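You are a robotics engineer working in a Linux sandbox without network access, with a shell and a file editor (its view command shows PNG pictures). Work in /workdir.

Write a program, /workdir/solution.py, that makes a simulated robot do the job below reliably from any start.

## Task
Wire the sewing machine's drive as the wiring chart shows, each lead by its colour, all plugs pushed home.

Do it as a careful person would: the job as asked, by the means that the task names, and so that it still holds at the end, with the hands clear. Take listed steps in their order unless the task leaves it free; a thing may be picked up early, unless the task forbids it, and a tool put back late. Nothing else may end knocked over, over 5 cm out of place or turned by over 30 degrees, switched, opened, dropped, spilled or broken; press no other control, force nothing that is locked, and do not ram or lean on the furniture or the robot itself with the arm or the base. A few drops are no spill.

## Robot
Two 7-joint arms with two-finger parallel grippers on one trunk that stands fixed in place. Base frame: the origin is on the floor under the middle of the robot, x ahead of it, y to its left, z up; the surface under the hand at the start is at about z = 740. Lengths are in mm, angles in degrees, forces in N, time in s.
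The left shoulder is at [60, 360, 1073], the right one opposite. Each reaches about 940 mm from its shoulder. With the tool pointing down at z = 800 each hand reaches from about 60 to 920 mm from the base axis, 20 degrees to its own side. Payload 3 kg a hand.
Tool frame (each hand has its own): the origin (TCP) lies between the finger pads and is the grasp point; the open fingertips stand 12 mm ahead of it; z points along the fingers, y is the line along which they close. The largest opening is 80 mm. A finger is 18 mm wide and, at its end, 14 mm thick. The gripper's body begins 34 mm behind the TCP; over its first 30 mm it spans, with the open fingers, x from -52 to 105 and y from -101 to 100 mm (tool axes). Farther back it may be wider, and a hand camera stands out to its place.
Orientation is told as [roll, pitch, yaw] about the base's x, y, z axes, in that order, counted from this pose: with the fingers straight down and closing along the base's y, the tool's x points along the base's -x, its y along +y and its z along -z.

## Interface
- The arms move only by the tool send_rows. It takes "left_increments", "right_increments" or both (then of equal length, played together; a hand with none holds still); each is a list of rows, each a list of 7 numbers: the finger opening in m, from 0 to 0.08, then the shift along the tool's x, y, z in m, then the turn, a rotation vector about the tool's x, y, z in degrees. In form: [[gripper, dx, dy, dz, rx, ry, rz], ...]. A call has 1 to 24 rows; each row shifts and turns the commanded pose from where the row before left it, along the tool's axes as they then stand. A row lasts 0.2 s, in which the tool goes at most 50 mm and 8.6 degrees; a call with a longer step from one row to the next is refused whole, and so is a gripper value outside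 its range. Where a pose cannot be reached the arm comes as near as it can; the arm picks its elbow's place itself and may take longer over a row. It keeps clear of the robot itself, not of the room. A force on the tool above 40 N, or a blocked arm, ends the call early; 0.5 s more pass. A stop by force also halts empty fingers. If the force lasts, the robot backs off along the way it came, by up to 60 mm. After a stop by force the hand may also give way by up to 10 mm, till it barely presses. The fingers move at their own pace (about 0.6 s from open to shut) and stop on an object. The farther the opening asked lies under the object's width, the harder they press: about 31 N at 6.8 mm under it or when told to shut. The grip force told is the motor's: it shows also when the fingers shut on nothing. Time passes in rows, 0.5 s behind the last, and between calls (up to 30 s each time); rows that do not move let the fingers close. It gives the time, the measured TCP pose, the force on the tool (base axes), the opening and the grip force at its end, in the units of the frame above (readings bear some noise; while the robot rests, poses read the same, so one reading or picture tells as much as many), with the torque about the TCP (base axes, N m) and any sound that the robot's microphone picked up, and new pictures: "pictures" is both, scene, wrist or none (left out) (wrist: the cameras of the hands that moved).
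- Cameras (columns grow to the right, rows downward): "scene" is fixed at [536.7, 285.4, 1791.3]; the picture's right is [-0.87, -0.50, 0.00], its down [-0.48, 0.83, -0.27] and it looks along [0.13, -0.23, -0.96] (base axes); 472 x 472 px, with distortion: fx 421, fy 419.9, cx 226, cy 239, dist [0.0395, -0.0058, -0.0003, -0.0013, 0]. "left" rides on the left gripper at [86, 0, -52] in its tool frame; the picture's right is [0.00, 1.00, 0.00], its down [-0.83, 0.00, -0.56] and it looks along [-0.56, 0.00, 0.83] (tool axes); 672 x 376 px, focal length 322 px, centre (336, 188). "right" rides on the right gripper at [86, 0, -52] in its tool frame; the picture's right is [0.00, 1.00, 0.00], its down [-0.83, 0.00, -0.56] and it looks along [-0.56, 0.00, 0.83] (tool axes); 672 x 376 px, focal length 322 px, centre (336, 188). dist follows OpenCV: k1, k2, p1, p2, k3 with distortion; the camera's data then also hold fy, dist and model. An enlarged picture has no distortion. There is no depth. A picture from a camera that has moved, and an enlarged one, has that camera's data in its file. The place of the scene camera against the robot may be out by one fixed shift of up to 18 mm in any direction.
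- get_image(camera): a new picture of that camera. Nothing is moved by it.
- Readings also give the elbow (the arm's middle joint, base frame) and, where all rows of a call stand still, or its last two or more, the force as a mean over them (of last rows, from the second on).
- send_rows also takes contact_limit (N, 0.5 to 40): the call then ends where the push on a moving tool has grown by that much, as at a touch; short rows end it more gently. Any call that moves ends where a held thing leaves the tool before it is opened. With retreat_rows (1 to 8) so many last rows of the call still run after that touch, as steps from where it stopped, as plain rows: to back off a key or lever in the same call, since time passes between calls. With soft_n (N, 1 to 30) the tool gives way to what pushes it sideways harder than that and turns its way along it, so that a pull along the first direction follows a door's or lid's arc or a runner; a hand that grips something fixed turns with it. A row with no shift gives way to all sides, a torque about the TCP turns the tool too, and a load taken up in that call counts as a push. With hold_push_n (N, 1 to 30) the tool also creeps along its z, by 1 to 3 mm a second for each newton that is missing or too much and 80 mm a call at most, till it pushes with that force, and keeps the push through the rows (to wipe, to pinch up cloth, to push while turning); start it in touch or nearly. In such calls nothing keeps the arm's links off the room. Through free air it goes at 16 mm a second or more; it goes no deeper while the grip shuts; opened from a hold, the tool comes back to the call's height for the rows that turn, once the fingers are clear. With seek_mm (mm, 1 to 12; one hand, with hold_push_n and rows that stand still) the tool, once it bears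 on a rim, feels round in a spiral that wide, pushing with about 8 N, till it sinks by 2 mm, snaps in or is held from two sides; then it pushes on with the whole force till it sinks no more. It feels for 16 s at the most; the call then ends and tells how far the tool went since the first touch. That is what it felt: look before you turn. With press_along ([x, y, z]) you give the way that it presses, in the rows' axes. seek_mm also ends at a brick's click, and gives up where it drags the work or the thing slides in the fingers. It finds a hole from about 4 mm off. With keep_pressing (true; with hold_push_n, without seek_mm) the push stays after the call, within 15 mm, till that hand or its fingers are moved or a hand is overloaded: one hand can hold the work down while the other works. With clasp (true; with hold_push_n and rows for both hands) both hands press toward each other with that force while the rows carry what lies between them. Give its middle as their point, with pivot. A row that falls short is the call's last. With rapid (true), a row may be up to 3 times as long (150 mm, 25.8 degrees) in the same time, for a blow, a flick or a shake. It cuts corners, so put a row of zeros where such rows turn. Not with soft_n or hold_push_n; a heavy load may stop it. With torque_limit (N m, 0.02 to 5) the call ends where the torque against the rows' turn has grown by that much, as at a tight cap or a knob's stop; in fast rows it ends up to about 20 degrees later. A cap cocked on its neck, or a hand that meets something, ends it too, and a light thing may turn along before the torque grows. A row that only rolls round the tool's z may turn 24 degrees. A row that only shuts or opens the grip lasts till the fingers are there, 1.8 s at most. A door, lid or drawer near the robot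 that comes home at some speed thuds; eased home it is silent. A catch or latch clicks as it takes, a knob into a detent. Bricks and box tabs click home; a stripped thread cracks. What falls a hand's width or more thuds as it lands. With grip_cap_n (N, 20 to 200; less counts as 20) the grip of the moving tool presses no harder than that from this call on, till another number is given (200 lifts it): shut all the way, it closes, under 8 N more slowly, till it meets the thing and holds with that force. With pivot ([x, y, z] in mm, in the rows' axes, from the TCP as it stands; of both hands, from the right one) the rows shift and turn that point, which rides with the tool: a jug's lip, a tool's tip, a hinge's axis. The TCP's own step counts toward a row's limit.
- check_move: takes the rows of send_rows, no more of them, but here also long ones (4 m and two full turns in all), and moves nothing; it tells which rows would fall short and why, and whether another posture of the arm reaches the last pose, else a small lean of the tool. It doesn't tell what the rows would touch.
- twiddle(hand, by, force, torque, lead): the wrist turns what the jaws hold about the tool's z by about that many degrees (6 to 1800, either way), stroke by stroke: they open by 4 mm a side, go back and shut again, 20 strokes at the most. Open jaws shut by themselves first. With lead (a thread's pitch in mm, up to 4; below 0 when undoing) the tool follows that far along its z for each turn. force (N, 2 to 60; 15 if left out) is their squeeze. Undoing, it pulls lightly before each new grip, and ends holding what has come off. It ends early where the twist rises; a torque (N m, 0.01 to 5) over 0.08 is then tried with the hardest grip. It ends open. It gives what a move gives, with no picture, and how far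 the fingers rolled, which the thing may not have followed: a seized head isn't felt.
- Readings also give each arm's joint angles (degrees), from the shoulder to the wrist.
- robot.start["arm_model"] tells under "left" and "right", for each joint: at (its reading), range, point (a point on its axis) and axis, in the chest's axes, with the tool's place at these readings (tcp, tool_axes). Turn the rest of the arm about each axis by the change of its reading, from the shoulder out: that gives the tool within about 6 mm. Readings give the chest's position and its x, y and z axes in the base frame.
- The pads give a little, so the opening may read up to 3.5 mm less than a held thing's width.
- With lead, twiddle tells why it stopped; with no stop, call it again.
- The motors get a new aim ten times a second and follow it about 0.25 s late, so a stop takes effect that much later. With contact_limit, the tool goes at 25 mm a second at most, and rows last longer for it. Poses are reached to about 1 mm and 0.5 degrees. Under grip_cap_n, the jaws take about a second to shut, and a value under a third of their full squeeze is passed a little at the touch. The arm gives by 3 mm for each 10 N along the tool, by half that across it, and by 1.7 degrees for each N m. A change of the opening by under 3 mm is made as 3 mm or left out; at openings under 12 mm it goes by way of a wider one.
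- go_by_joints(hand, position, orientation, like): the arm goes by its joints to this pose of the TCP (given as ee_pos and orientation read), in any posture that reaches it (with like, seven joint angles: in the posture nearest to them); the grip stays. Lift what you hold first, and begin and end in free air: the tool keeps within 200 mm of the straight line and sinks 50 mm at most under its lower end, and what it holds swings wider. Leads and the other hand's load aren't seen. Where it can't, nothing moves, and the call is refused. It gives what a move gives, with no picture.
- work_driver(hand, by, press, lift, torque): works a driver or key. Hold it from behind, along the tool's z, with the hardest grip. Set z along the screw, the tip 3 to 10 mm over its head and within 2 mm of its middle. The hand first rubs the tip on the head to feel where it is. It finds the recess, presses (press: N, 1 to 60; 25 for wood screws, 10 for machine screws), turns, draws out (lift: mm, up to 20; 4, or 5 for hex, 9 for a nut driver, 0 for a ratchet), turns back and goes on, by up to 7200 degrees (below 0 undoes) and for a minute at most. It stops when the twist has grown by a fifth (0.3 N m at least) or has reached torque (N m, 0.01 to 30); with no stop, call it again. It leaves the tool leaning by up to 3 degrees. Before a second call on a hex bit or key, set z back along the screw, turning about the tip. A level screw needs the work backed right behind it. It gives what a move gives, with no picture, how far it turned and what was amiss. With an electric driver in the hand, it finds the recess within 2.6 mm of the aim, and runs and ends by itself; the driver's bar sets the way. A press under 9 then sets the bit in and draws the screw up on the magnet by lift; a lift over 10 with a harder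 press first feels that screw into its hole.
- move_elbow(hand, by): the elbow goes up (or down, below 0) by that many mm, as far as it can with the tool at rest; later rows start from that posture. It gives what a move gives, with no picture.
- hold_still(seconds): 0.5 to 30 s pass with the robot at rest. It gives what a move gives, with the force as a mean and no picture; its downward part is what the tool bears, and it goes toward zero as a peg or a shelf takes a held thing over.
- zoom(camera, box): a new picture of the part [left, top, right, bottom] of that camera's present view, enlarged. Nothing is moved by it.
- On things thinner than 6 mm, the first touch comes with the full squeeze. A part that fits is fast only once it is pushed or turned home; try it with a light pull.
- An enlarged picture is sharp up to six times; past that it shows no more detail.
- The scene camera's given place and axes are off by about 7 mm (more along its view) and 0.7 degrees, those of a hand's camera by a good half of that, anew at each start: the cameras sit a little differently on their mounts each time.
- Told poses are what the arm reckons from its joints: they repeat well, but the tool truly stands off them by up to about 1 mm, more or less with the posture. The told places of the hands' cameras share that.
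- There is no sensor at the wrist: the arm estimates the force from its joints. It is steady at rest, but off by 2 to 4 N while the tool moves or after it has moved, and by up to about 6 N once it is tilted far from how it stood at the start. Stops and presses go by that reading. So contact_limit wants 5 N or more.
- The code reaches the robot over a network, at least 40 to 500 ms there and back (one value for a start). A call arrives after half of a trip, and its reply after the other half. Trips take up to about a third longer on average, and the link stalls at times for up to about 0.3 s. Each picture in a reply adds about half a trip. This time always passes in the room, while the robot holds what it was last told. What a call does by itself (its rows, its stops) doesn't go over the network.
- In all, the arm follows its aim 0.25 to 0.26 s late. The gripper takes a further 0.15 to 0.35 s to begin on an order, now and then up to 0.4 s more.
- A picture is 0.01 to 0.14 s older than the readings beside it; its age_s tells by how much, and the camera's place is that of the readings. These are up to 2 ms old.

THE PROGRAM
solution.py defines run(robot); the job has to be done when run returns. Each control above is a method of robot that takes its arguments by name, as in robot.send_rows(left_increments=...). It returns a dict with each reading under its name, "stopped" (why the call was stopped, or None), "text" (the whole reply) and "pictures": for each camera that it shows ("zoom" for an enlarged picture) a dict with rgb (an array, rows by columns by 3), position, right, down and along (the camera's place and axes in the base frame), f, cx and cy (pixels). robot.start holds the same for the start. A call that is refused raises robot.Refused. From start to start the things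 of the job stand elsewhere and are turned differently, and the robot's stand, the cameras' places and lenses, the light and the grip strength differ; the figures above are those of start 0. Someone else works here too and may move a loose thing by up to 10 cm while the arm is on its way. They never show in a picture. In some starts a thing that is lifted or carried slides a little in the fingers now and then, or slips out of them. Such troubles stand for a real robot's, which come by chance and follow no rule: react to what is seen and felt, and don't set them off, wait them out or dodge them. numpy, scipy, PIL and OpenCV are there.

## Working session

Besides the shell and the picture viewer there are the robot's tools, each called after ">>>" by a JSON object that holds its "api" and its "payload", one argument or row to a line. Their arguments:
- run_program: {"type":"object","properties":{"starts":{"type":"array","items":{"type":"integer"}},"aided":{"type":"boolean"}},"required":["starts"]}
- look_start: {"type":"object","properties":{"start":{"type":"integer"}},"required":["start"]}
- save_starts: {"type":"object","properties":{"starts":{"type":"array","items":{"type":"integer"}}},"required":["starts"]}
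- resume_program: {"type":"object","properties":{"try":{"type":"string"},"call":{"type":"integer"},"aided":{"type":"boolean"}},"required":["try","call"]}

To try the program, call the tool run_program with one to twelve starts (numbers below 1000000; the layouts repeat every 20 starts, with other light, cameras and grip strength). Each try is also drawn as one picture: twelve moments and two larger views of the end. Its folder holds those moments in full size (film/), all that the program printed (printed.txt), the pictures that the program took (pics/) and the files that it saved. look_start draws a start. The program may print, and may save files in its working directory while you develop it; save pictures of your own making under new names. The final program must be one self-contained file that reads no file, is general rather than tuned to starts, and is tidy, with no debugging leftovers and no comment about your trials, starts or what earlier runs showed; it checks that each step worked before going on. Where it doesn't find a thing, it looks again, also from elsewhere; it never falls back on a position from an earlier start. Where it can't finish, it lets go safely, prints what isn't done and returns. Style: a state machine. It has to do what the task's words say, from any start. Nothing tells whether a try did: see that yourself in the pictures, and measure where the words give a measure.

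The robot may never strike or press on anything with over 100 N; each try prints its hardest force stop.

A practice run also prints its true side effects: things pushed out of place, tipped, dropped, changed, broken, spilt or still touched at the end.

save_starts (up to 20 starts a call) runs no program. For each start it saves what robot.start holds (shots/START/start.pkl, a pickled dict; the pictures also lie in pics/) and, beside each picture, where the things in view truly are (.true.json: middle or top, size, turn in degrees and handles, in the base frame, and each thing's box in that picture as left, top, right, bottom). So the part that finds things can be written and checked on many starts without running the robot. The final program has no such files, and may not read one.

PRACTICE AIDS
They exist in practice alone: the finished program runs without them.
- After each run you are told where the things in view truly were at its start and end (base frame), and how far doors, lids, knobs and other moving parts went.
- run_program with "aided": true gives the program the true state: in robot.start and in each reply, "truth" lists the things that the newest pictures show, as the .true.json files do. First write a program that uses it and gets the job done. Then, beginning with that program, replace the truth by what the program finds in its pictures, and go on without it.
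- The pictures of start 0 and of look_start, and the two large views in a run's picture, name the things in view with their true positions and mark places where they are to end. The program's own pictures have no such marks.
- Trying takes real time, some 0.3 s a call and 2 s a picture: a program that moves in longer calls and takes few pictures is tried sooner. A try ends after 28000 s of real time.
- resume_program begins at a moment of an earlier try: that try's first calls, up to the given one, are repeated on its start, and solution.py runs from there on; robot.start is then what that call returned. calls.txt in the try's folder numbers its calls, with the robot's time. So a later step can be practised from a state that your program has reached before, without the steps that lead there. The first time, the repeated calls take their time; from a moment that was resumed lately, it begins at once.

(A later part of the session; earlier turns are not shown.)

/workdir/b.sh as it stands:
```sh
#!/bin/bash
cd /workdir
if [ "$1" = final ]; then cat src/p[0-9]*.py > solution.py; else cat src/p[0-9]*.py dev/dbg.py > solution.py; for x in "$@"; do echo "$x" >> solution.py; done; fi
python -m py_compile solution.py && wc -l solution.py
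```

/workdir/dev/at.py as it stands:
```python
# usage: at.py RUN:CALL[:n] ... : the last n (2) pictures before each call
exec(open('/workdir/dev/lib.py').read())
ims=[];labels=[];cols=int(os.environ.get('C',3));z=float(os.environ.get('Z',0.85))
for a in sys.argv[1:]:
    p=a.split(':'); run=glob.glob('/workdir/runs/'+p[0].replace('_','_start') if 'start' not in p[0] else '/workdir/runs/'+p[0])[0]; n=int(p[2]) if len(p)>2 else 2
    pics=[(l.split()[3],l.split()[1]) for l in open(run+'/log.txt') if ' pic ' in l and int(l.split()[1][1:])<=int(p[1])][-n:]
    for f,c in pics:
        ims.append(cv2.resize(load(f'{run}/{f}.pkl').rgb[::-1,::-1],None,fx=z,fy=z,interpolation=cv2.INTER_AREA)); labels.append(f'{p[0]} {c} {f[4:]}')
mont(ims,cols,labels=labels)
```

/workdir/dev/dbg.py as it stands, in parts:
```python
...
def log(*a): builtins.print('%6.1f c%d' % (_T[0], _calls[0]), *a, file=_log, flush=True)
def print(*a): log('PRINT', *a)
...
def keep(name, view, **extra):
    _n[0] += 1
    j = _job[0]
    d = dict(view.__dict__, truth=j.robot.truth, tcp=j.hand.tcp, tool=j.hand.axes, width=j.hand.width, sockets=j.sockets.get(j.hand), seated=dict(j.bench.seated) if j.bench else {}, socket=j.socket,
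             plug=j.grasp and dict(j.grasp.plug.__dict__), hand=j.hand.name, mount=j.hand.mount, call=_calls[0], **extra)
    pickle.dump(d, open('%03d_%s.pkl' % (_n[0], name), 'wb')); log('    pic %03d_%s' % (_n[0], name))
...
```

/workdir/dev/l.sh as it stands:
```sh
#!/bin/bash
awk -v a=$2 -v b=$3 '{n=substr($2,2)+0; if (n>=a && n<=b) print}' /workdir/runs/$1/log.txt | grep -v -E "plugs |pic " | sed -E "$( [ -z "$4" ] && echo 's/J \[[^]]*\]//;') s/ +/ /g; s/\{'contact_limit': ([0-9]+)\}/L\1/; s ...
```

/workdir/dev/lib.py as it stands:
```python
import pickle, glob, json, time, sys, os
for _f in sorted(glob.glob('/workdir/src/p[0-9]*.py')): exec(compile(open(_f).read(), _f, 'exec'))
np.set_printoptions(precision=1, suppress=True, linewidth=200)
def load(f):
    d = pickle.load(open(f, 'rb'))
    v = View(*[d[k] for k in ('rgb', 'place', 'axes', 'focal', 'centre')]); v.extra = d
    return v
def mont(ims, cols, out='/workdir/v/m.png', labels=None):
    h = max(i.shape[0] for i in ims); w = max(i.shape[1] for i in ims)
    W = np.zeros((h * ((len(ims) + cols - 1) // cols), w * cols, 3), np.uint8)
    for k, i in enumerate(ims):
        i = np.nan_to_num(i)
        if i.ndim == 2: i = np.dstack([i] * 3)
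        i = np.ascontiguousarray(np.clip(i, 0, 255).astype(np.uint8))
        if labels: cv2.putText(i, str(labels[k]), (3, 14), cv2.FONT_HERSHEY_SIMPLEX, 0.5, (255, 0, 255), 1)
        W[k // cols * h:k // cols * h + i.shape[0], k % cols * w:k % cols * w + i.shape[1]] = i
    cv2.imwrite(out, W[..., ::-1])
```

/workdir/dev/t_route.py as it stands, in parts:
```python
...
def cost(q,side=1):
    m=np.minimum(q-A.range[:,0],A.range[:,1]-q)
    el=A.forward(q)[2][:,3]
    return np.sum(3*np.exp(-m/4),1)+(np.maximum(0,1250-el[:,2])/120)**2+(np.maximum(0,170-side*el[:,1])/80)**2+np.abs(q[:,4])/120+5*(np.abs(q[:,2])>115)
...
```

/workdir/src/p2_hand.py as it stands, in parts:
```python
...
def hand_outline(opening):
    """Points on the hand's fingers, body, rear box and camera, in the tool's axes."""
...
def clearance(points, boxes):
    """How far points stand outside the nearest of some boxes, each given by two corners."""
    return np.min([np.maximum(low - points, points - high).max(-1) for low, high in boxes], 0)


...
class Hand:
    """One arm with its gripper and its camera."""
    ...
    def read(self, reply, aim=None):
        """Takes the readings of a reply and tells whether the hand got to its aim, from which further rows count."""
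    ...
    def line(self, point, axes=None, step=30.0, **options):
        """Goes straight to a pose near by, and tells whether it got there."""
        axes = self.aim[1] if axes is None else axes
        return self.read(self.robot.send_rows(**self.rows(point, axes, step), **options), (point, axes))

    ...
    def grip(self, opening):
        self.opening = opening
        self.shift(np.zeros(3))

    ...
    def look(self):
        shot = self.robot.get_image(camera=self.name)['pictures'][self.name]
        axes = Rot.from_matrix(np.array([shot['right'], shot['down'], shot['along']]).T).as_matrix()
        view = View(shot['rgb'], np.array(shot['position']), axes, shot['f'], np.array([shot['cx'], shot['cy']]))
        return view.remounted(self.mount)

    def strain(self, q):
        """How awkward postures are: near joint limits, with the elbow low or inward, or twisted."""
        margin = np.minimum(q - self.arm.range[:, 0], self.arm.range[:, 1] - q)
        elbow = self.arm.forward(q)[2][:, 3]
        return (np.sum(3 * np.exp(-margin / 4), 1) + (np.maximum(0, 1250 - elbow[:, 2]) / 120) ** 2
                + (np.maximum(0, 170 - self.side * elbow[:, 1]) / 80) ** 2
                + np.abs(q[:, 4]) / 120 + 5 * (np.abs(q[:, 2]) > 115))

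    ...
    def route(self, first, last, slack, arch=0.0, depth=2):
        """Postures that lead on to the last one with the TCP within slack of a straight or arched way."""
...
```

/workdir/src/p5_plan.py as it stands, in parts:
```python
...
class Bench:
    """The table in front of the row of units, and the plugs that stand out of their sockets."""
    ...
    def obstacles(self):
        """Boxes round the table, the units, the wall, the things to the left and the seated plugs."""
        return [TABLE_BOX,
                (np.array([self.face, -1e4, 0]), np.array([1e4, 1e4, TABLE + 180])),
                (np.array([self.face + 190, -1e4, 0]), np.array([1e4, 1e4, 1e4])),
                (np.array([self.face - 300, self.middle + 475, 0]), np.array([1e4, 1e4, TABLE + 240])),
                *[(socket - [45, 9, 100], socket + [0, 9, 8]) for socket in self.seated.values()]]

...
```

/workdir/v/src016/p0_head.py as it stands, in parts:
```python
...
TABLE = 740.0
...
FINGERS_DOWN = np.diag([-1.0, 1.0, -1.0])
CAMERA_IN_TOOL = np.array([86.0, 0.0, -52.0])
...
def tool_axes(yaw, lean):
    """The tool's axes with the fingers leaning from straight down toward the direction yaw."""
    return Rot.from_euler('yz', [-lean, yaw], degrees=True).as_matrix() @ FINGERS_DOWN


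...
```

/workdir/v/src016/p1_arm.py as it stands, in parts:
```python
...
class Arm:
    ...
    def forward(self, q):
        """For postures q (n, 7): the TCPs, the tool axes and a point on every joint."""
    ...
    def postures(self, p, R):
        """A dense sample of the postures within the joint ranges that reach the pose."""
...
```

View /workdir/v/m.png

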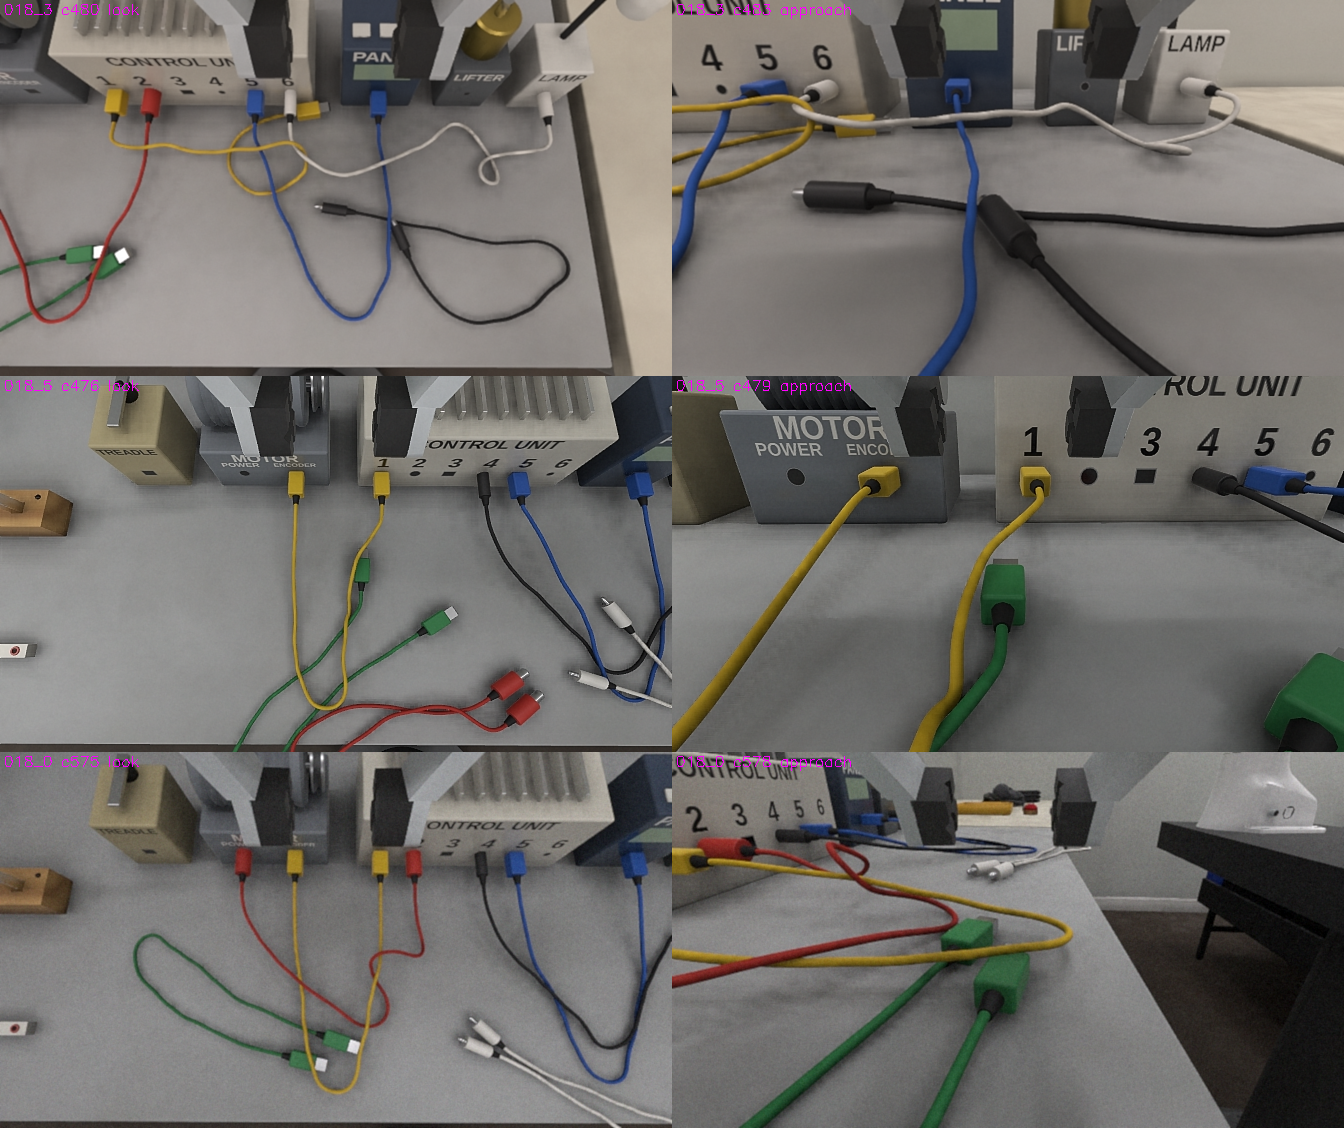

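```bash
cd /workdir && for r in 018_start0 018_start2 018_start3 018_start4 018_start5 018_start6 019_start3 020_start5 021_start0; do echo $r $(ls -l --time-style=+%H:%M runs/$r/001_*.pkl runs/$r/log.txt runs/$r/film.png | awk '{print $6}'); done; ls -l --time-style=+%H:%M src/p6_job.py dev/mkres.py dev/at.py| awk '{print $6,$7}'; cat > dev/s <<'E'
#!/bin/bash
python /workdir/dev/s.py "$1" | sed -E 's/( !!c[0-9]+ rise: HELD( <[^>]*>)?){3,}/ RISE-HELD…/; s/ \|E n1 [0-9.]+ \|P n[0-9] [0-9.]+(\([^)]*\))? snap/ ok/; s/the (left|right) hand has no free way to/NOWAY/g; s/( REF){2,}/ REF…/' | cut -c1-${2:-190}
E
chmod +x dev/s; dev/s '018_start[246]' | awk '!/ ok$/ || /!!/' | head -60
```

```text
018_start0 01:39 00:00 02:28
018_start2 01:39 00:00 02:19
018_start3 01:39 00:00 02:13
018_start4 01:39 00:00 02:12
018_start5 01:39 00:00 02:11
018_start6 01:39 00:00 02:23
019_start3 02:56 00:00 02:57
020_start5 03:23 00:00 03:24
021_start0 03:57 00:00 03:58
04:09 dev/at.py
02:31 dev/mkres.py
01:38 src/p6_job.py
== 018_start2
F 745 Y 150
118 c61 red d100 y52 -102° BODY sk52 ln10 op54 c5.6 None |w30.6 |to d138 y145 -49° c4.1
160 c80 red d65 y46 -100° BODY sk135 op48 c6.6 None |w17.0 |to d116 y56 65° c2.9
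201 c100 red d113 y64 -114°  sk22 op36 c1.9 power |w16.9 !!c115 carry: NOWAY [662. 406. 814.]
477 c239 blue d115 y-165 85°  op23 c2.5 None |w16.4 |to d164 y-174 85° c1.3
518 c259 blue d80 y-169 84°  sk-38 op43 c2.8 panel <c267 left the tool> !!c267 take: the right fingers were stopped as they shut
842 c428 white d257 y-124 64°  op19 c0.5 6 |w11.8 |h8.6 |E n1 3.2(0.2,1.3) |P n7 9.5 snap
990 c504 white d221 y-130 59°  op31 c1.9 lamp |w12.4 dz1.6 !!c518 carry: HELD
1038 c528 white d176 y-161 39°  sk-8 op43 c2.7 lamp |w13.8 |to d205 y-152 39° c1.4
1088 c549 green d151 y87 -34°  op25 c1.6 treadle |w16.2 dz3.1 |h10.0 |E n3 1.2(4.5,2.9)
1274 c632 white d194 y-139 44°  op19 c0.3 lamp |w11.8 dz2.4 |h12.0 ok |gaps lif:2.0 4:3.0 pan:1.5 5:0.5 6:-2.0 lam:-1.0 |behind -41.5(-0.5,6.) |gaps lif:2.0 4:2.0 pan:1.5 5:1.0 6:-2.0 lam:-0
== 018_start4
F 646 Y 50
20 c14 blue d97 y-100 71°  sk-8 op29 RUN22 c3.5 None |w16.5 |to d230 y-61 41° c5.3
66 c37 blue d54 y-100 70°  sk-45 op47 c3.3 panel <c46 left the tool> !!c46 take: the right fingers were stopped as they shut
184 c103 red d73 y7 -110° BODY sk128 ln10 op66 c7.1 None <c111 left the tool> !!c111 take: the left fingers were stopped as they shut
217 c120 red d93 y12 -131° BODY sk-180 ln10 op24 c3.8 None |w16.8 |to d128 y98 -296° c5.8
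255 c139 red d39 y17 -100° BODY sk120 op60 c8.1 None |w29.3 |to d126 y17 -10° c5.9
371 c201 blue d219 y-44 72°  sk-30 op39 c2.3 5 |w16.5 |h23.2 |E n2 8.2(-0.9,-2.8) |P n8 16.3(-0.6,-1.3) snap
509 c284 black d182 y-81 67°  op25 RUN34 c6.9 4 |w3.2 dz3.8 |to d214 y-72 37° c2.7
628 c350 black d204 y-44 72°  op19 RUN34 c5.6 4 |w3.2 |to d232 y-20 42° c3.2
807 c454 green d241 y104 -85°  op23 c1.7 3 |w16.5 |h8.6 |E n1 7.3(1.3,-0.2) |P n6 14.2 snap
952 c533 green d157 y106 76°  op25 c0.4 treadle |w16.2 |h10.5 ok !!c567 change_hands: NOWAY [ 350. 480. 1080.] !!c567 change_hands: NOWAY [ 350. 480. 1080.] !!c567 change_hands: NOWAY [ 350.
== 018_start6
F 694 Y -0
18 c13 blue d62 y-95 102° BODY sk-128 ln10 op60 c6.9 None |w30.4 |to d174 y-154 -26° c5.1
57 c32 black d124 y-62 104°  sk-8 op21 c1.3 None |w11.7 |to d138 y-24 119° c9.8
91 c52 blue d30 y-97 88° BODY sk-75 op66 c9.5 None |w28.9 |to d121 y-158 13° c5.0
130 c72 white d254 y-115 95°  op19 c0.3 6 !!c76 approach: the white moved
233 c131 red d122 y27 -120° BODY ln10 op30 c4.6 None |w16.8 |to d145 y47 -120° c0.8
268 c151 red d91 y9 -121° BODY sk165 ln10 op36 c4.0 None |w16.8 |to d117 y-6 59° c2.2
495 c289 white d254 y-114 95°  op19 c0.3 6 !!c292 approach: the white moved
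512 c298 white d219 y-111 96°  op19 c0.3 lamp !!c301 approach: the white moved
797 c461 blue d124 y-41 118° BODY sk112 ln10 op66 c11.9 None |w16.4 dz3.0 |to d111 y12 268° c4.3
908 c520 green d249 y83 -54°  op23 RUN22 c3.7 3 !!c526 take: met green plug
933 c533 green d249 y83 -54°  sk8 op25 RUN22 c3.8 3 !!c540 take: met green plug
955 c547 green d249 y83 -54°  sk8 op25 RUN22 c3.9 3 !!c554 take: met green plug
977 c561 green d249 y83 -54°  sk8 op25 RUN22 c3.8 3 !!c568 take: met green plug
998 c575 green d249 y83 -54°  op23 RUN22 c3.8 3 !!c581 take: met green plug
1023 c588 green d249 y83 -54°  op23 RUN22 c3.8 3 !!c594 take: met green plug
1049 c602 green d249 y83 -54°  sk8 op25 RUN22 c3.8 3 !!c609 take: met green plug
1070 c616 green d249 y83 -54°  sk8 op25 RUN22 c3.8 3 !!c623 take: met green plug
1092 c630 green d249 y83 -55°  sk8 op25 RUN22 c3.8 3 !!c637 take: met green plug SHORT
1114 c646 green d249 y83 -54°  sk8 op25 RUN22 c3.8 3 !!c653 take: met green plug
1136 c660 green d249 y83 -54°  sk8 op25 RUN22 c3.8 3 !!c667 take: met green plug
1157 c674 green d249 y83 -55°  sk8 op25 RUN22 c3.9 3 !!c681 take: met green plug SHORT
1179 c690 green d249 y83 -54°  op23 RUN22 c3.7 3 !!c697 take: met green plug
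1206 c705 green d249 y83 -54°  sk8 op25 RUN22 c3.8 3 !!c712 take: met green plug
1228 c719 green d249 y83 -54°  sk8 op25 RUN22 c3.8 3 !!c726 take: met green plug
1250 c733 green d249 y83 -54°  sk8 op25 RUN22 c3.8 3 !!c740 take: met green plug
1278 c750 blue d169 y-176 -163°  op29 c0.6 5 |w14.0 |topple take |w14.0 |topple take |w14.0 |topple take |w14.0 |topple take |w14.0 |topple take |w14.0 |topple take |w14.0 |to d180 y-158 -16
1393 c835 blue d185 y-162 -175°  op25 c0.4 5 |w14.0 |to d189 y-130 -175° c1.0
1429 c854 blue d189 y-132 170°  op25 c0.4 5 |w13.3 |to d189 y-163 170° c0.9
1465 c873 blue d188 y-162 -179°  sk-22 op35 c2.3 5 |w13.3 |to d190 y-192 -179° c1.0
1507 c892 blue d187 y-190 -161°  op25 c0.4 5 |w13.3 |to d190 y-156 -161° c0.8
1544 c911 blue d195 y-159 -176°  op25 c0.4 5 |w13.3 |to d189 y-187 -176° c0.8
1580 c930 blue d188 y-183 -165°  op35 c1.1 5 |w13.3 |to d190 y-208 -165° c1.1
1618 c949 blue d184 y-201 -157°  op25 c0.4 5 |w13.3 |to d198 y-183 -157° c1.0
1655 c968 blue d199 y-186 -169°  op25 c0.4 5 |w13.3 |to d198 y-155 -169° c0.8
```

```bash
cd /workdir && dev/l.sh 018_start4 560 567 j | grep -v STATE | head -6| cut -c1-170; dev/l.sh 018_start2 110 115 j | grep -v STATE | cut -c1-170;  dev/l.sh 018_start6 522 526 | grep -v STATE| cut -c1-170; dev/l.sh 018_start6 755 769 | grep -v STATE| cut -c1-150; C=3 Z=0.9 python dev/at.py 018_6:524 018_6:754 018_6:76
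```

```text
c560 l [617.0 414.5 782.9] [-0.2 -29.3 0.5] F [-17.0 -1.3 1.1] w 16.2 29.2 J [-13 34 6 138 -2 -21 -6] 
c561 l [621.1 414.5 782.8] [-0.3 -29.4 0.4] F [-13.2 -3.2 -0.9] w 16.2 29.5 J [-14 35 6 137 -2 -20 -6] heard: snap
c562 l [621.1 414.5 782.8] [-0.2 -29.5 0.4] F [-10.3 -2.1 -2.0] w 16.2 29.0 J [-13 35 6 137 -2 -21 -6] 
c563 l [621.1 414.6 782.8] [-0.2 -29.5 0.5] F [-2.3 -0.7 -1.6] w 23.2 0.0 J [-13 35 6 137 -2 -21 -6] 
c563 NOTE push_home n6 [13.1 0.8 0.4] snap
c565 l L10 [620.3 415.1 823.7] [0.0 -30.0 -0.1] F [-1.1 -0.5 -2.2] w 23.2 0.1 J [-15 28 8 140 -3 -17 -6] 
c111 l L10 [629.3 221.1 795.3] [-0.3 -30.0 -91.2] F [0.3 -1.2 -0.1] w 16.9 28.6 J [ 129 -60 -123 118 -35 31 -69] 
c113 l L10 [605.2 221.0 813.3] [-0.3 -29.9 -91.3] F [1.1 -0.6 -1.3] w 16.9 28.7 J [ 125 -57 -120 124 -35 30 -68] 
c115 l L10 [661.6 406.8 812.9] [-0.4 -30.2 0.0] F [-2.1 -0.4 -0.4] w 16.9 28.9 J [ 164 -34 -164 130 22 -14 -28] 
c115 PRINT carry: the left hand has no free way to [662. 406. 814.]
c522 l [427.3 107.6 815.0] [-0.1 -30.0 -53.7] F [0.8 0.7 -0.1] w 23.0 0.1 
c525 l L10 [427.2 108.5 799.6] [-0.1 -30.0 -53.6] F [1.4 0.0 -0.4] w 23.0 0.0 
c526 l L8 [427.6 108.1 768.9] [-0.1 -30.0 -53.7] F [0.0 0.6 -0.6] w 23.0 0.0 left hand out of reach approached as far as the arm can: row 12 (row 12: joint 6 at its end (
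c526 PRINT take: the fingers met something at the green plug
c755 r L10 [533.8 -173.5 800.3] [0.2 -30.1 -163.6] F [-0.3 0.2 1.2] w 29.2 0.2 
c756 r L8 [533.6 -173.5 755.5] [0.2 -30.1 -163.6] F [0.3 0.7 1.9] w 29.2 0.1 
c757 r [533.5 -173.6 755.3] [0.2 -30.1 -163.6] F [0.3 0.7 1.9] w 14.0 43.3 
c757 NOTE took w 14.0 dz -0.1 topple
c758 r [533.5 -173.6 755.3] [0.2 -30.1 -163.6] F [0.3 0.6 1.9] w 24.2 0.0 
c760 r L10 [532.8 -173.5 761.5] [17.2 -9.6 -166.2] F [0.3 2.7 2.5] w 24.2 0.1 
c761 r [533.7 -173.2 761.6] [17.2 -9.6 -166.1] F [0.1 2.8 2.7] w 13.3 43.2 
c763 r L10 [533.5 -172.9 766.4] [-24.5 -9.3 -159.1] F [0.5 1.7 0.6] w 13.3 43.4 
c764 r [533.5 -173.1 766.2] [-24.4 -9.3 -159.1] F [0.5 2.0 0.7] w 28.1 0.0 
c766 r L10 [533.7 -174.2 765.4] [0.0 -29.7 -163.4] F [-0.1 1.7 -0.4] w 28.1 0.0 
c766 NOTE topple take
c767 r L8 [533.8 -173.1 755.4] [0.0 -29.8 -163.4] F [0.7 2.4 1.4] w 28.1 0.0 
c768 r [533.7 -173.2 755.3] [0.0 -29.8 -163.4] F [0.8 2.5 1.4] w 14.0 42.9 
c768 NOTE took w 14.0 dz -0.1 topple
c769 r [533.7 -173.1 755.3] [0.0 -29.8 -163.4] F [0.8 2.5 1.3] w 24.2 0.0 
```

View /workdir/v/m.png

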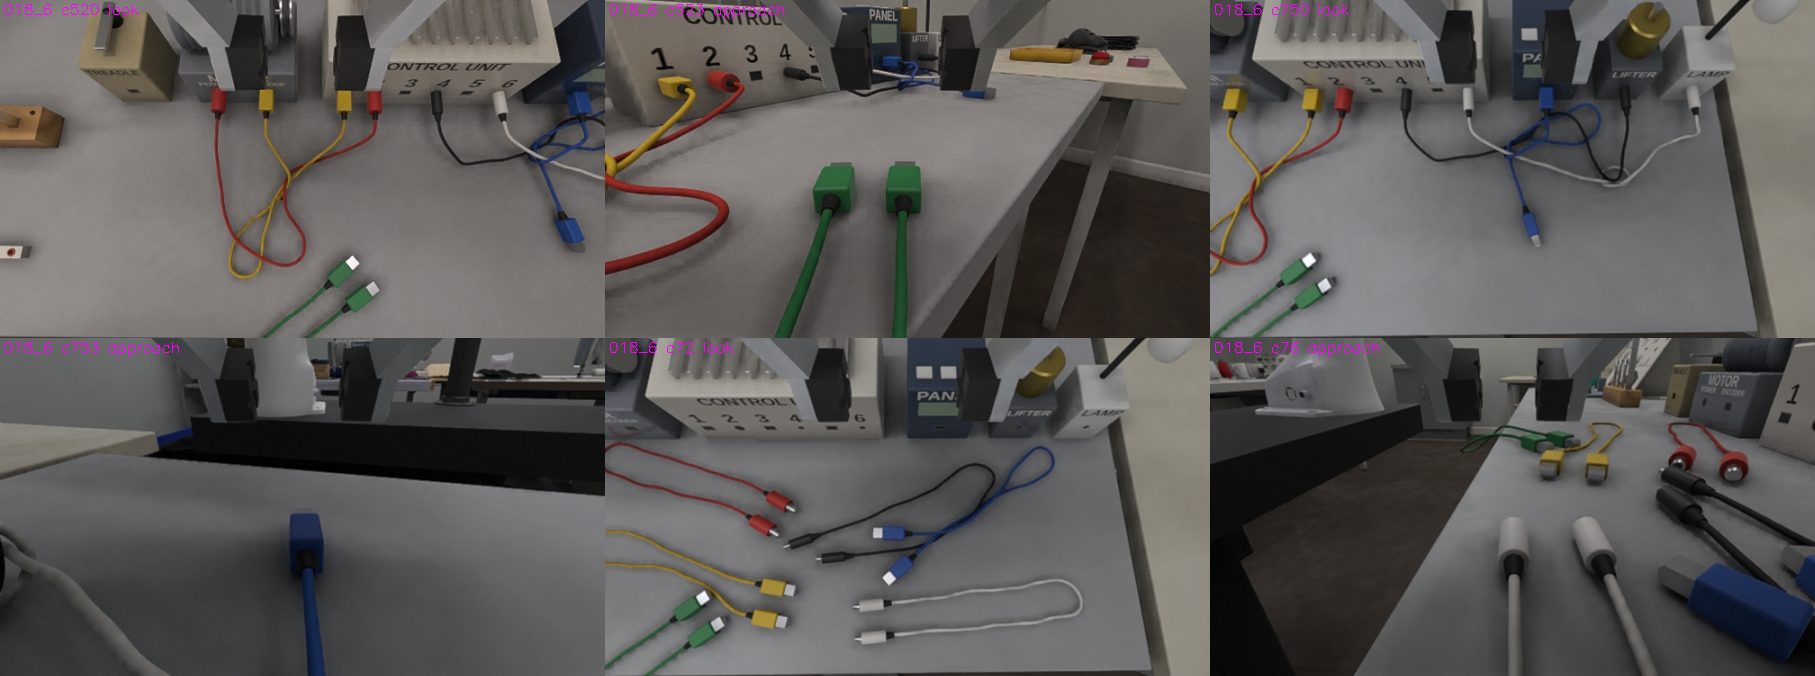

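```bash
cd /workdir && cat > dev/g.py <<'E'
def go(j):
    h=j.hand; F=j.bench.face
    h.grip(45); h.look()
    p=np.r_[min(h.tcp[0],F-75),h.tcp[1],max(h.tcp[2]-25,TABLE+65)]
    h.line(p,tool_axes(0,0),step=6,contact_limit=8); h.look()
    for yaw,lean in ((35,0),(-35,0),(0,-15)):
        h.line(p-5*X,tool_axes(yaw,lean),step=6,contact_limit=8)
    h.look()
    h.line(np.r_[h.tcp[:2],TABLE+260],step=20,contact_limit=10); h.look()
    builtins.print(h.tcp,h.force)
E
python dev/mkres.py 018_start0 613 dev/g.py
```

```text
1371 solution.py
```

>>> {"api": "resume_program", "payload": {
  "try": "018_start0",
  "call": 613
}}

```text
start 0: the program ran to its end; ended at 1106 s after 10 calls; force stops 0; side effects: none; picture: runs/022_start0/film.png
truly, at the start (base frame, mm): red lead middle [710.0, 291.0, 743.0]; red plug middle [697.0, 145.0, 749.0], turned -23.0 degrees; red plug middle [664.0, 159.0, 749.0], turned -23.0 degrees; yellow lead middle [574.0, 377.0, 744.0]; yellow plug middle [609.0, 234.0, 747.0], turned 8.0 degrees; yellow plug middle [573.0, 235.0, 747.0], turned 5.0 degrees; green lead middle [541.0, 336.0, 743.0]; green plug middle [532.0, 192.0, 747.0], turned -9.0 degrees; green plug middle [497.0, 199.0, 747.0], turned -9.0 degrees; blue lead middle [617.0, -113.0, 744.0]; blue plug middle [700.0, 0.0, 747.0], turned -24.0 degrees; blue plug middle [668.0, 28.0, 747.0], turned -28.0 degrees; black lead middle [601.0, -60.0, 744.0]; black plug middle [609.0, 80.0, 746.0], turned 6.0 degrees; black plug middle [573.0, 81.0, 746.0], turned 1.0 degrees; white lead middle [481.0, -168.0, 743.0]
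truly, at the end (base frame, mm): red lead middle [651.0, 220.0, 768.0]; red plug middle [732.0, 355.0, 774.0], turned 90.0 degrees; red plug middle [732.0, 159.0, 774.0], turned -93.0 degrees; yellow lead middle [650.0, 185.0, 776.0]; yellow plug middle [731.0, 296.0, 774.0], turned 89.0 degrees; yellow plug middle [732.0, 198.0, 774.0], turned 90.0 degrees; green lead middle [583.0, 148.0, 749.0]; green plug middle [676.0, 81.0, 747.0], turned 30.0 degrees; green plug middle [732.0, 120.0, 774.0], turned 90.0 degrees; blue lead middle [596.0, -42.0, 752.0]; blue plug middle [732.0, -96.0, 774.0], turned -90.0 degrees; blue plug middle [732.0, 42.0, 774.0], turned -89.0 degrees; black lead middle [615.0, -55.0, 754.0]; black plug middle [731.0, -198.0, 774.0], turned -90.0 degrees; black plug middle [731.0, 81.0, 774.0], turned -90.0 degrees; white lead middle [468.0, -36.0, 741.0]
[664.7 134.3 908.6] [-2.3  0.5  2. ]
```

```bash
cd /workdir; python dev/mkres.py 018_start5 509 dev/g.py
```

```text
1371 solution.py
```

>>> {"api": "resume_program", "payload": {
  "try": "018_start5",
  "call": 509
}}

```text
start 5: the program ran to its end; ended at 978 s after 10 calls; force stops 0; side effects: none; picture: runs/023_start5/film.png
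truly, at the start (base frame, mm): red lead middle [556.0, 190.0, 748.0]; red plug middle [524.0, 68.0, 749.0], turned 3.0 degrees; red plug middle [488.0, 67.0, 749.0], turned 3.0 degrees; yellow lead middle [559.0, 268.0, 743.0]; yellow plug middle [599.0, 129.0, 747.0], turned 9.0 degrees; yellow plug middle [563.0, 124.0, 747.0], turned 9.0 degrees; green lead middle [482.0, 279.0, 743.0]; green plug middle [514.0, 138.0, 747.0], turned 5.0 degrees; green plug middle [478.0, 135.0, 747.0], turned 5.0 degrees; blue lead middle [563.0, -194.0, 743.0]; blue plug middle [582.0, -51.0, 747.0], turned 0.0 degrees; blue plug middle [546.0, -51.0, 747.0], turned 0.0 degrees; black lead middle [463.0, -173.0, 743.0]; black plug middle [502.0, -36.0, 746.0], turned -9.0 degrees; black plug middle [466.0, -31.0, 746.0], turned -9.0 degrees; white lead middle [344.0, -228.0, 728.0]
truly, at the end (base frame, mm): red lead middle [373.0, 140.0, 745.0]; red plug middle [412.0, 16.0, 749.0], turned 32.0 degrees; red plug middle [388.0, 3.0, 749.0], turned 37.0 degrees; yellow lead middle [591.0, 305.0, 778.0]; yellow plug middle [632.0, 246.0, 774.0], turned 88.0 degrees; yellow plug middle [631.0, 149.0, 774.0], turned 88.0 degrees; green lead middle [463.0, 312.0, 749.0]; green plug middle [632.0, 414.0, 774.0], turned 92.0 degrees; green plug middle [472.0, 99.0, 747.0], turned 13.0 degrees; blue lead middle [498.0, -107.0, 756.0]; blue plug middle [631.0, -147.0, 774.0], turned -89.0 degrees; blue plug middle [631.0, -9.0, 774.0], turned -87.0 degrees; black lead middle [510.0, -110.0, 753.0]; black plug middle [631.0, -248.0, 774.0], turned -91.0 degrees; black plug middle [630.0, 31.0, 774.0], turned -90.0 degrees; white lead middle [369.0, -202.0, 741.0]
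[ 565.3  416.3 1001.2] [ 1.   1.3 -1.9]
```

```bash
cd /workdir; for r in $(ls runs | tail -2); do dev/l.sh $r 0 99 | cut -c1-130; done; C=4 Z=0.6 python dev/at.py $(ls runs | tail -2 | sed 's/$/:99:4/')
```

```text
c1 l [679.0 133.4 885.8] [0.6 -29.2 1.2] F [-1.5 0.3 2.1] w 44.8 0.1 
c3 l L8 [669.2 130.5 862.8] [-0.1 -0.3 -0.3] F [-2.4 0.4 -0.4] w 44.8 0.0 
c5 l L8 [664.7 131.5 862.7] [-0.3 -0.3 34.7] F [-2.7 0.7 2.4] w 44.8 0.0 
c6 l L8 [665.0 131.2 862.4] [0.1 -0.3 -35.2] F [-1.1 0.0 1.5] w 44.8 0.0 
c7 l L8 [664.8 131.1 863.1] [0.0 14.6 -0.3] F [-1.2 -0.1 1.0] w 44.8 0.2 
c9 l L10 [664.7 134.3 908.6] [-0.1 14.5 -0.4] F [-2.3 0.5 2.0] T [-0.03 -0.33 0.01] w 44.8 0.1 row 3 : touch
c1 l [623.3 415.1 806.0] [0.6 -29.8 -0.5] F [0.4 -0.3 -1.2] w 44.5 0.1 
c3 l L8 [570.7 414.7 806.3] [-0.3 -0.5 0.3] F [2.6 0.7 -2.5] w 44.5 0.0 
c5 l L8 [565.9 415.2 806.0] [-0.6 -0.3 35.3] F [1.4 0.7 -1.0] w 44.5 0.0 
c6 l L8 [566.0 415.7 806.1] [-0.2 -0.4 -34.8] F [2.2 -0.7 -0.9] w 44.5 0.0 
c7 l L8 [565.7 415.0 806.5] [-0.3 14.7 0.4] F [1.1 0.3 -1.4] w 44.5 0.1 
c9 l L10 [565.3 416.3 1001.2] [-0.3 14.7 0.2] F [1.0 1.3 -1.9] w 44.5 0.0 
```

View /workdir/v/m.png

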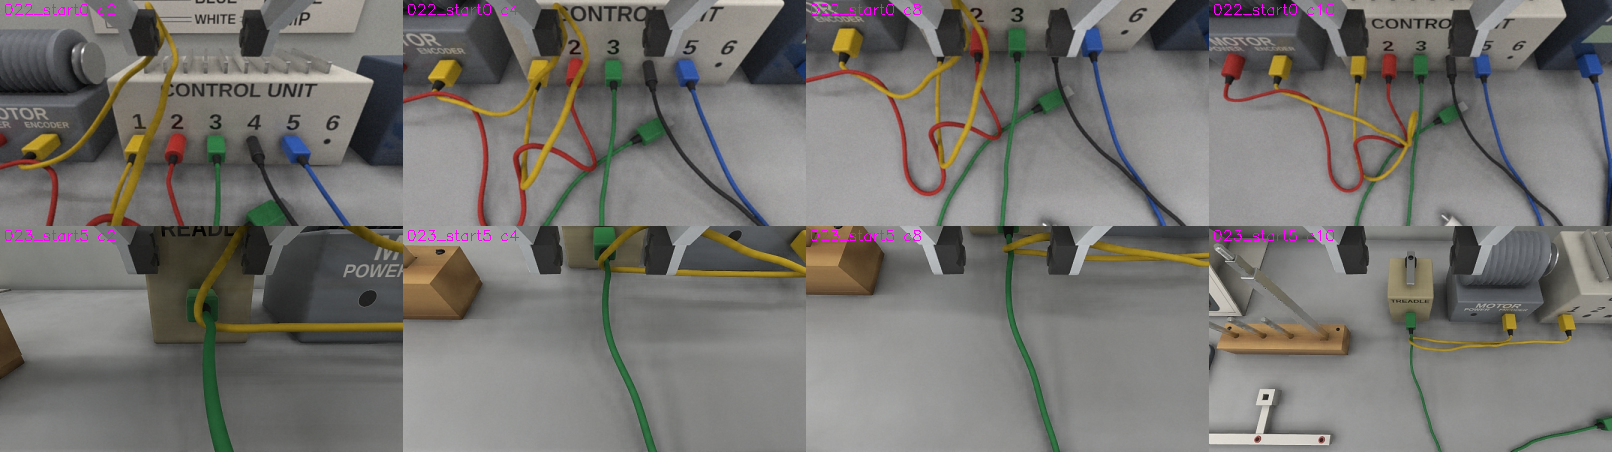

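```bash
cd /workdir && dev/l.sh 018_start6 521 526 j | grep -E "^c5[0-9]+ (go|l)" | sed -E 's/F \[[^]]*\]//' | cut -c1-250; dev/l.sh 018_start4 566 567 j | grep -E "^c5[0-9]+ (go|l)" | cut -c1-200; cat > dev/t_post.py <<'E'
exec(open('/workdir/dev/lib.py').read())
class R:
    def __init__(s,k): s.start=pickle.load(open(f'/workdir/shots/{k}/start.pkl','rb'))
h=Hand(R(6),'left'); print(h.arm.range)
for z in (865,815,756):
    q=h.arm.postures(np.array([427,108,z]),tool_axes(-54,30)); s=h.strain(q); keep=[]
    for i in np.argsort(s):
        if all(np.linalg.norm(q[i]-q[j])>40 for j in keep): keep.append(i)
    print(z,[(q[i].round().astype(int).tolist(),round(s[i],1)) for i in keep[:3]])
E
python dev/t_post.py
```

```text
c521 go_b l [427.1 108.2 865.3] [0.1 -29.9 -53.6]  w 23.0 0.1 J [-26 16 54 162 -5 -18 -25] 
c522 l [427.3 107.6 815.0] [-0.1 -30.0 -53.7]  w 23.0 0.1 J [-12 27 42 159 5 -27 -37] 
c525 l L10 [427.2 108.5 799.6] [-0.1 -30.0 -53.6]  w 23.0 0.0 J [-10 31 39 158 6 -29 -39] 
c526 l L8 [427.6 108.1 768.9] [-0.1 -30.0 -53.7]  w 23.0 0.0 J [ -3 36 31 156 2 -33 -37] left hand out of reach approached as far as the arm can: row 12 (row 12: joint 6 at its end (1 is at the shoulder);
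c567 l L10 [524.1 414.8 980.8] [0.0 -30.0 -0.1] F [-1.4 -0.7 -1.3] w 23.2 0.1 J [-134 20 116 155 -57 9 34] 
[[-164.  164.]
 [ -99.   99.]
 [-164.  164.]
 [   6.  174.]
 [-164.  164.]
 [ -33.  179.]
 [-209.  119.]]
865 [([-29, 17, 57, 162, -1, -18, -29], np.float64(0.2)), ([147, -20, -114, 162, 15, -18, -43], np.float64(0.4)), ([-14, 13, 37, 161, -26, -19, -7], np.float64(0.4))]
815 [([-10, 26, 38, 159, 1, -27, -33], np.float64(0.7)), ([96, 26, -54, 146, 122, 26, -121], np.float64(1.0)), ([-52, 51, 63, 145, -123, 22, 61], np.float64(1.0))]
756 [([70, 29, -29, 140, 135, 24, -139], np.float64(1.1)), ([-37, 51, 50, 138, -141, 17, 81], np.float64(1.2)), ([41, 26, -4, 137, 143, 16, -157], np.float64(1.2))]
```

```bash
cd /workdir && cat > dev/t_post.py <<'E'
exec(open('/workdir/dev/lib.py').read())
class R:
    def __init__(s,k): s.start=pickle.load(open(f'/workdir/shots/{k}/start.pkl','rb'))
h=Hand(R(4),'left'); h.bench=Bench([646,50,774]); h.opening=23
h.joints=np.array([-134,20,116,155,-57,9,34.])
point,axes=np.array([350,480,1080.]),FINGERS_DOWN
goals=h.arm.postures(point,axes); cost=h.strain(goals)+np.linalg.norm(goals-h.joints,axis=1)/200
d=[]
for i in np.argsort(cost):
    if all(np.linalg.norm(goals[i]-goals[o])>40 for o in d): d.append(i)
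for i in d[:8]:
    way=h.route(h.joints,goals[i],70,0); way=[h.joints]+way
    q=np.vstack([np.linspace(a,b,20) for a,b in zip(way,way[1:])]); tcp,ax,jo=h.arm.forward(q)
    outline=tcp[:,None]+hand_outline(23)@ax.transpose(0,2,1); ob=h.bench.obstacles()
    r1,r2=clearance(outline,ob).min(1),clearance(jo[:,3:],ob[:4]).min(1)-70
    ends=np.stack([tcp,tcp+ax@CAMERA_IN_TOOL],1); stray=np.linalg.norm(ends[:,None]-np.linspace(ends[0],ends[-1],30),axis=3).min(1).max()
    print(goals[i].round(),round(cost[i],1),len(way),r1[[0,-1]],round(r1.min()),round(r2.min()),round(stray),round(tcp[:,2].min()))
E
python dev/t_post.py; dev/l.sh 018_start4 567 568 | grep -E "REF|go_b" | head -5
```

```text
[-23. -44.   1. 157.   1.  68. -23.] 1.0 4 [24. 88.] -24 18 105 894
[-49. -48.  23. 156.  18.  71. -39.] 1.1 4 [24. 88.] -24 17 103 896
[  2. -47. -22. 156. -17.  70.  -7.] 1.3 4 [24. 88.] -22 24 106 891
[ 26. -58. -40. 154. -34.  79.   9.] 1.5 5 [24. 88.] -16 31 106 888
[-75. -61.  43. 154.  37.  81. -57.] 1.9 4 [24. 88.] -23 13 102 900
[ 47. -77. -50. 152. -49.  96.  25.] 2.1 5 [24.  88.1] -12 37 108 886
[-96. -82.  51. 151.  52. 100. -73.] 3.9 4 [24. 88.] 24 23 90 973
[-146.   64.  135.  153.  -40.   84.   15.] 5.9 2 [24. 88.] 24 32 16 981
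```

```bash
cd /workdir && dev/l.sh 018_start0 156 186 | grep -v STATE | sed -E 's/ w [0-9. ]+//' | cut -c1-110; python - <<'E'
import re,glob
for f in sorted(glob.glob('/workdir/runs/018_*/log.txt')):
    out=[];peak=0;on=False
    for l in open(f):
        if ' grasp ' in l: col=l.split(' grasp ')[1][:3]
        if 'STATE' in l:
            on='push_' in l; peak=0
        m=re.search(r'F \[(\S+),',l)
        if m and on: peak=max(peak,-float(m[1]))
        if 'NOTE push_home' in l or 'NOTE behind' in l: out.append('%s%s%.0f%s'%(col,'B' if 'behind' in l else '',peak,'' if 'snap' in l else '!'))
    print(f.split('/')[-2],' '.join(out))
E
```

```text
c156 l L10 [695.0 355.1 802.1] [0.1 -30.2 0.0] F [-1.3 -0.6 1.4]
c158 l L10 [697.5 354.7 788.3] [0.0 -30.2 0.0] F [-0.6 0.3 2.1]
c159 l L5 [712.4 354.8 788.6] [0.1 -30.2 0.0] F [0.3 0.0 2.3]row 18 : touch
c160 l [707.5 355.0 788.5] [0.1 -30.2 0.0] F [-0.1 1.2 2.1]
c161 l [707.5 354.9 780.6] [0.1 -30.2 0.0] F [-0.7 1.4 1.6]
c162 l [709.6 355.0 780.3] [0.1 -30.2 0.0] F [0.0 0.7 0.3]
c162 NOTE face hold 6.5 enter
c163 l L8 [714.0 355.6 780.6] [0.1 -30.2 0.0] F [-1.1 1.2 0.4]row 9 : touch
c164 l {'hold_push_n': 14 'seek_mm': 4} [717.7 356.4 782.4] [-1.4 -29.3 -1.1] F [-0.6 0.3 0.5]the left tool we
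c164 NOTE enter n2 [5.3 1.3 2.1] 
c165 l [717.7 356.4 782.4] [-1.4 -29.2 -1.1] F [-8.4 0.3 3.0]
c166 l [717.7 356.4 782.5] [-1.4 -29.1 -1.1] F [-15.0 0.2 4.3]
c167 l [717.8 356.4 782.6] [-1.4 -28.7 -1.0] F [-22.0 2.0 4.3]
c168 l [718.1 356.4 782.6] [-1.4 -28.6 -1.1] F [-26.9 0.1 5.3]
c169 l [718.1 356.4 782.6] [-1.4 -28.6 -1.0] F [-27.4 1.6 2.6]
c170 l [718.1 356.3 782.6] [-1.4 -28.5 -1.0] F [-30.8 0.8 5.1]
c171 l [718.1 356.3 782.6] [-1.4 -28.6 -1.0] F [-26.9 0.2 5.3]
c172 l [718.1 356.3 782.6] [-1.4 -28.6 -1.1] F [-25.9 0.2 3.2]
c173 l [718.2 356.3 782.6] [-1.4 -28.5 -1.0] F [-30.7 0.8 5.0]
c174 l [718.2 356.3 782.6] [-1.5 -28.5 -1.1] F [-27.4 -2.0 3.8]
c175 l [718.2 356.3 782.5] [-1.5 -28.6 -1.1] F [-26.4 0.0 3.7]
c176 l [718.2 356.2 782.5] [-1.4 -28.6 -1.0] F [-29.4 3.1 4.5]
c177 l [718.2 356.2 782.5] [-1.4 -28.5 -0.9] F [-27.9 1.9 4.1]
c178 l [718.2 356.2 782.4] [-1.4 -28.8 -1.0] F [-6.5 0.9 -1.2]
c179 l [718.2 356.3 782.4] [-1.4 -28.9 -1.0] F [-1.3 0.9 1.3]
c179 NOTE push_home n15 [5.8 1.2 2.1] 
c181 l L10 [692.0 355.4 779.2] [0.0 -30.0 -0.1] F [-1.8 0.2 1.3]
c182 l [692.1 355.5 779.2] [0.0 -30.0 -0.1] F [-1.9 0.2 0.9]
c183 l [693.7 355.4 779.0] [-0.1 -29.9 -0.1] F [-4.1 0.0 1.1]
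c184 l [695.6 355.3 778.5] [-0.1 -29.8 -0.1] F [-7.8 0.5 1.5]
c185 l [696.5 355.1 777.7] [-0.1 -29.7 -0.1] F [-9.9 0.6 0.7]
c186 l [697.4 355.7 777.0] [-0.1 -29.5 -0.1] F [-14.0 0.1 -0.1]
018_start0 blu12 red31! redB23 blu14 red31! redB19 bla18 yel14 bla16 yel15 gre21
018_start2 bla21 red16 bla20 red12 blu31 yel12 blu15 yel14 whi18 gre13 gre22 whi13 whiB34!
018_start3 blu13 red16 blu11 red21 whi12 yel12 whi10 bla26
018_start4 blu13 red20 blu21 red18 yel12 yel14 bla16 gre17 bla12 gre17
018_start5 blu12 yel10 blu10 yel15 bla19 bla8 gre11
018_start6 bla16 red14 bla12 red18 whi9 yel15 whi12 yel13 blu12
```

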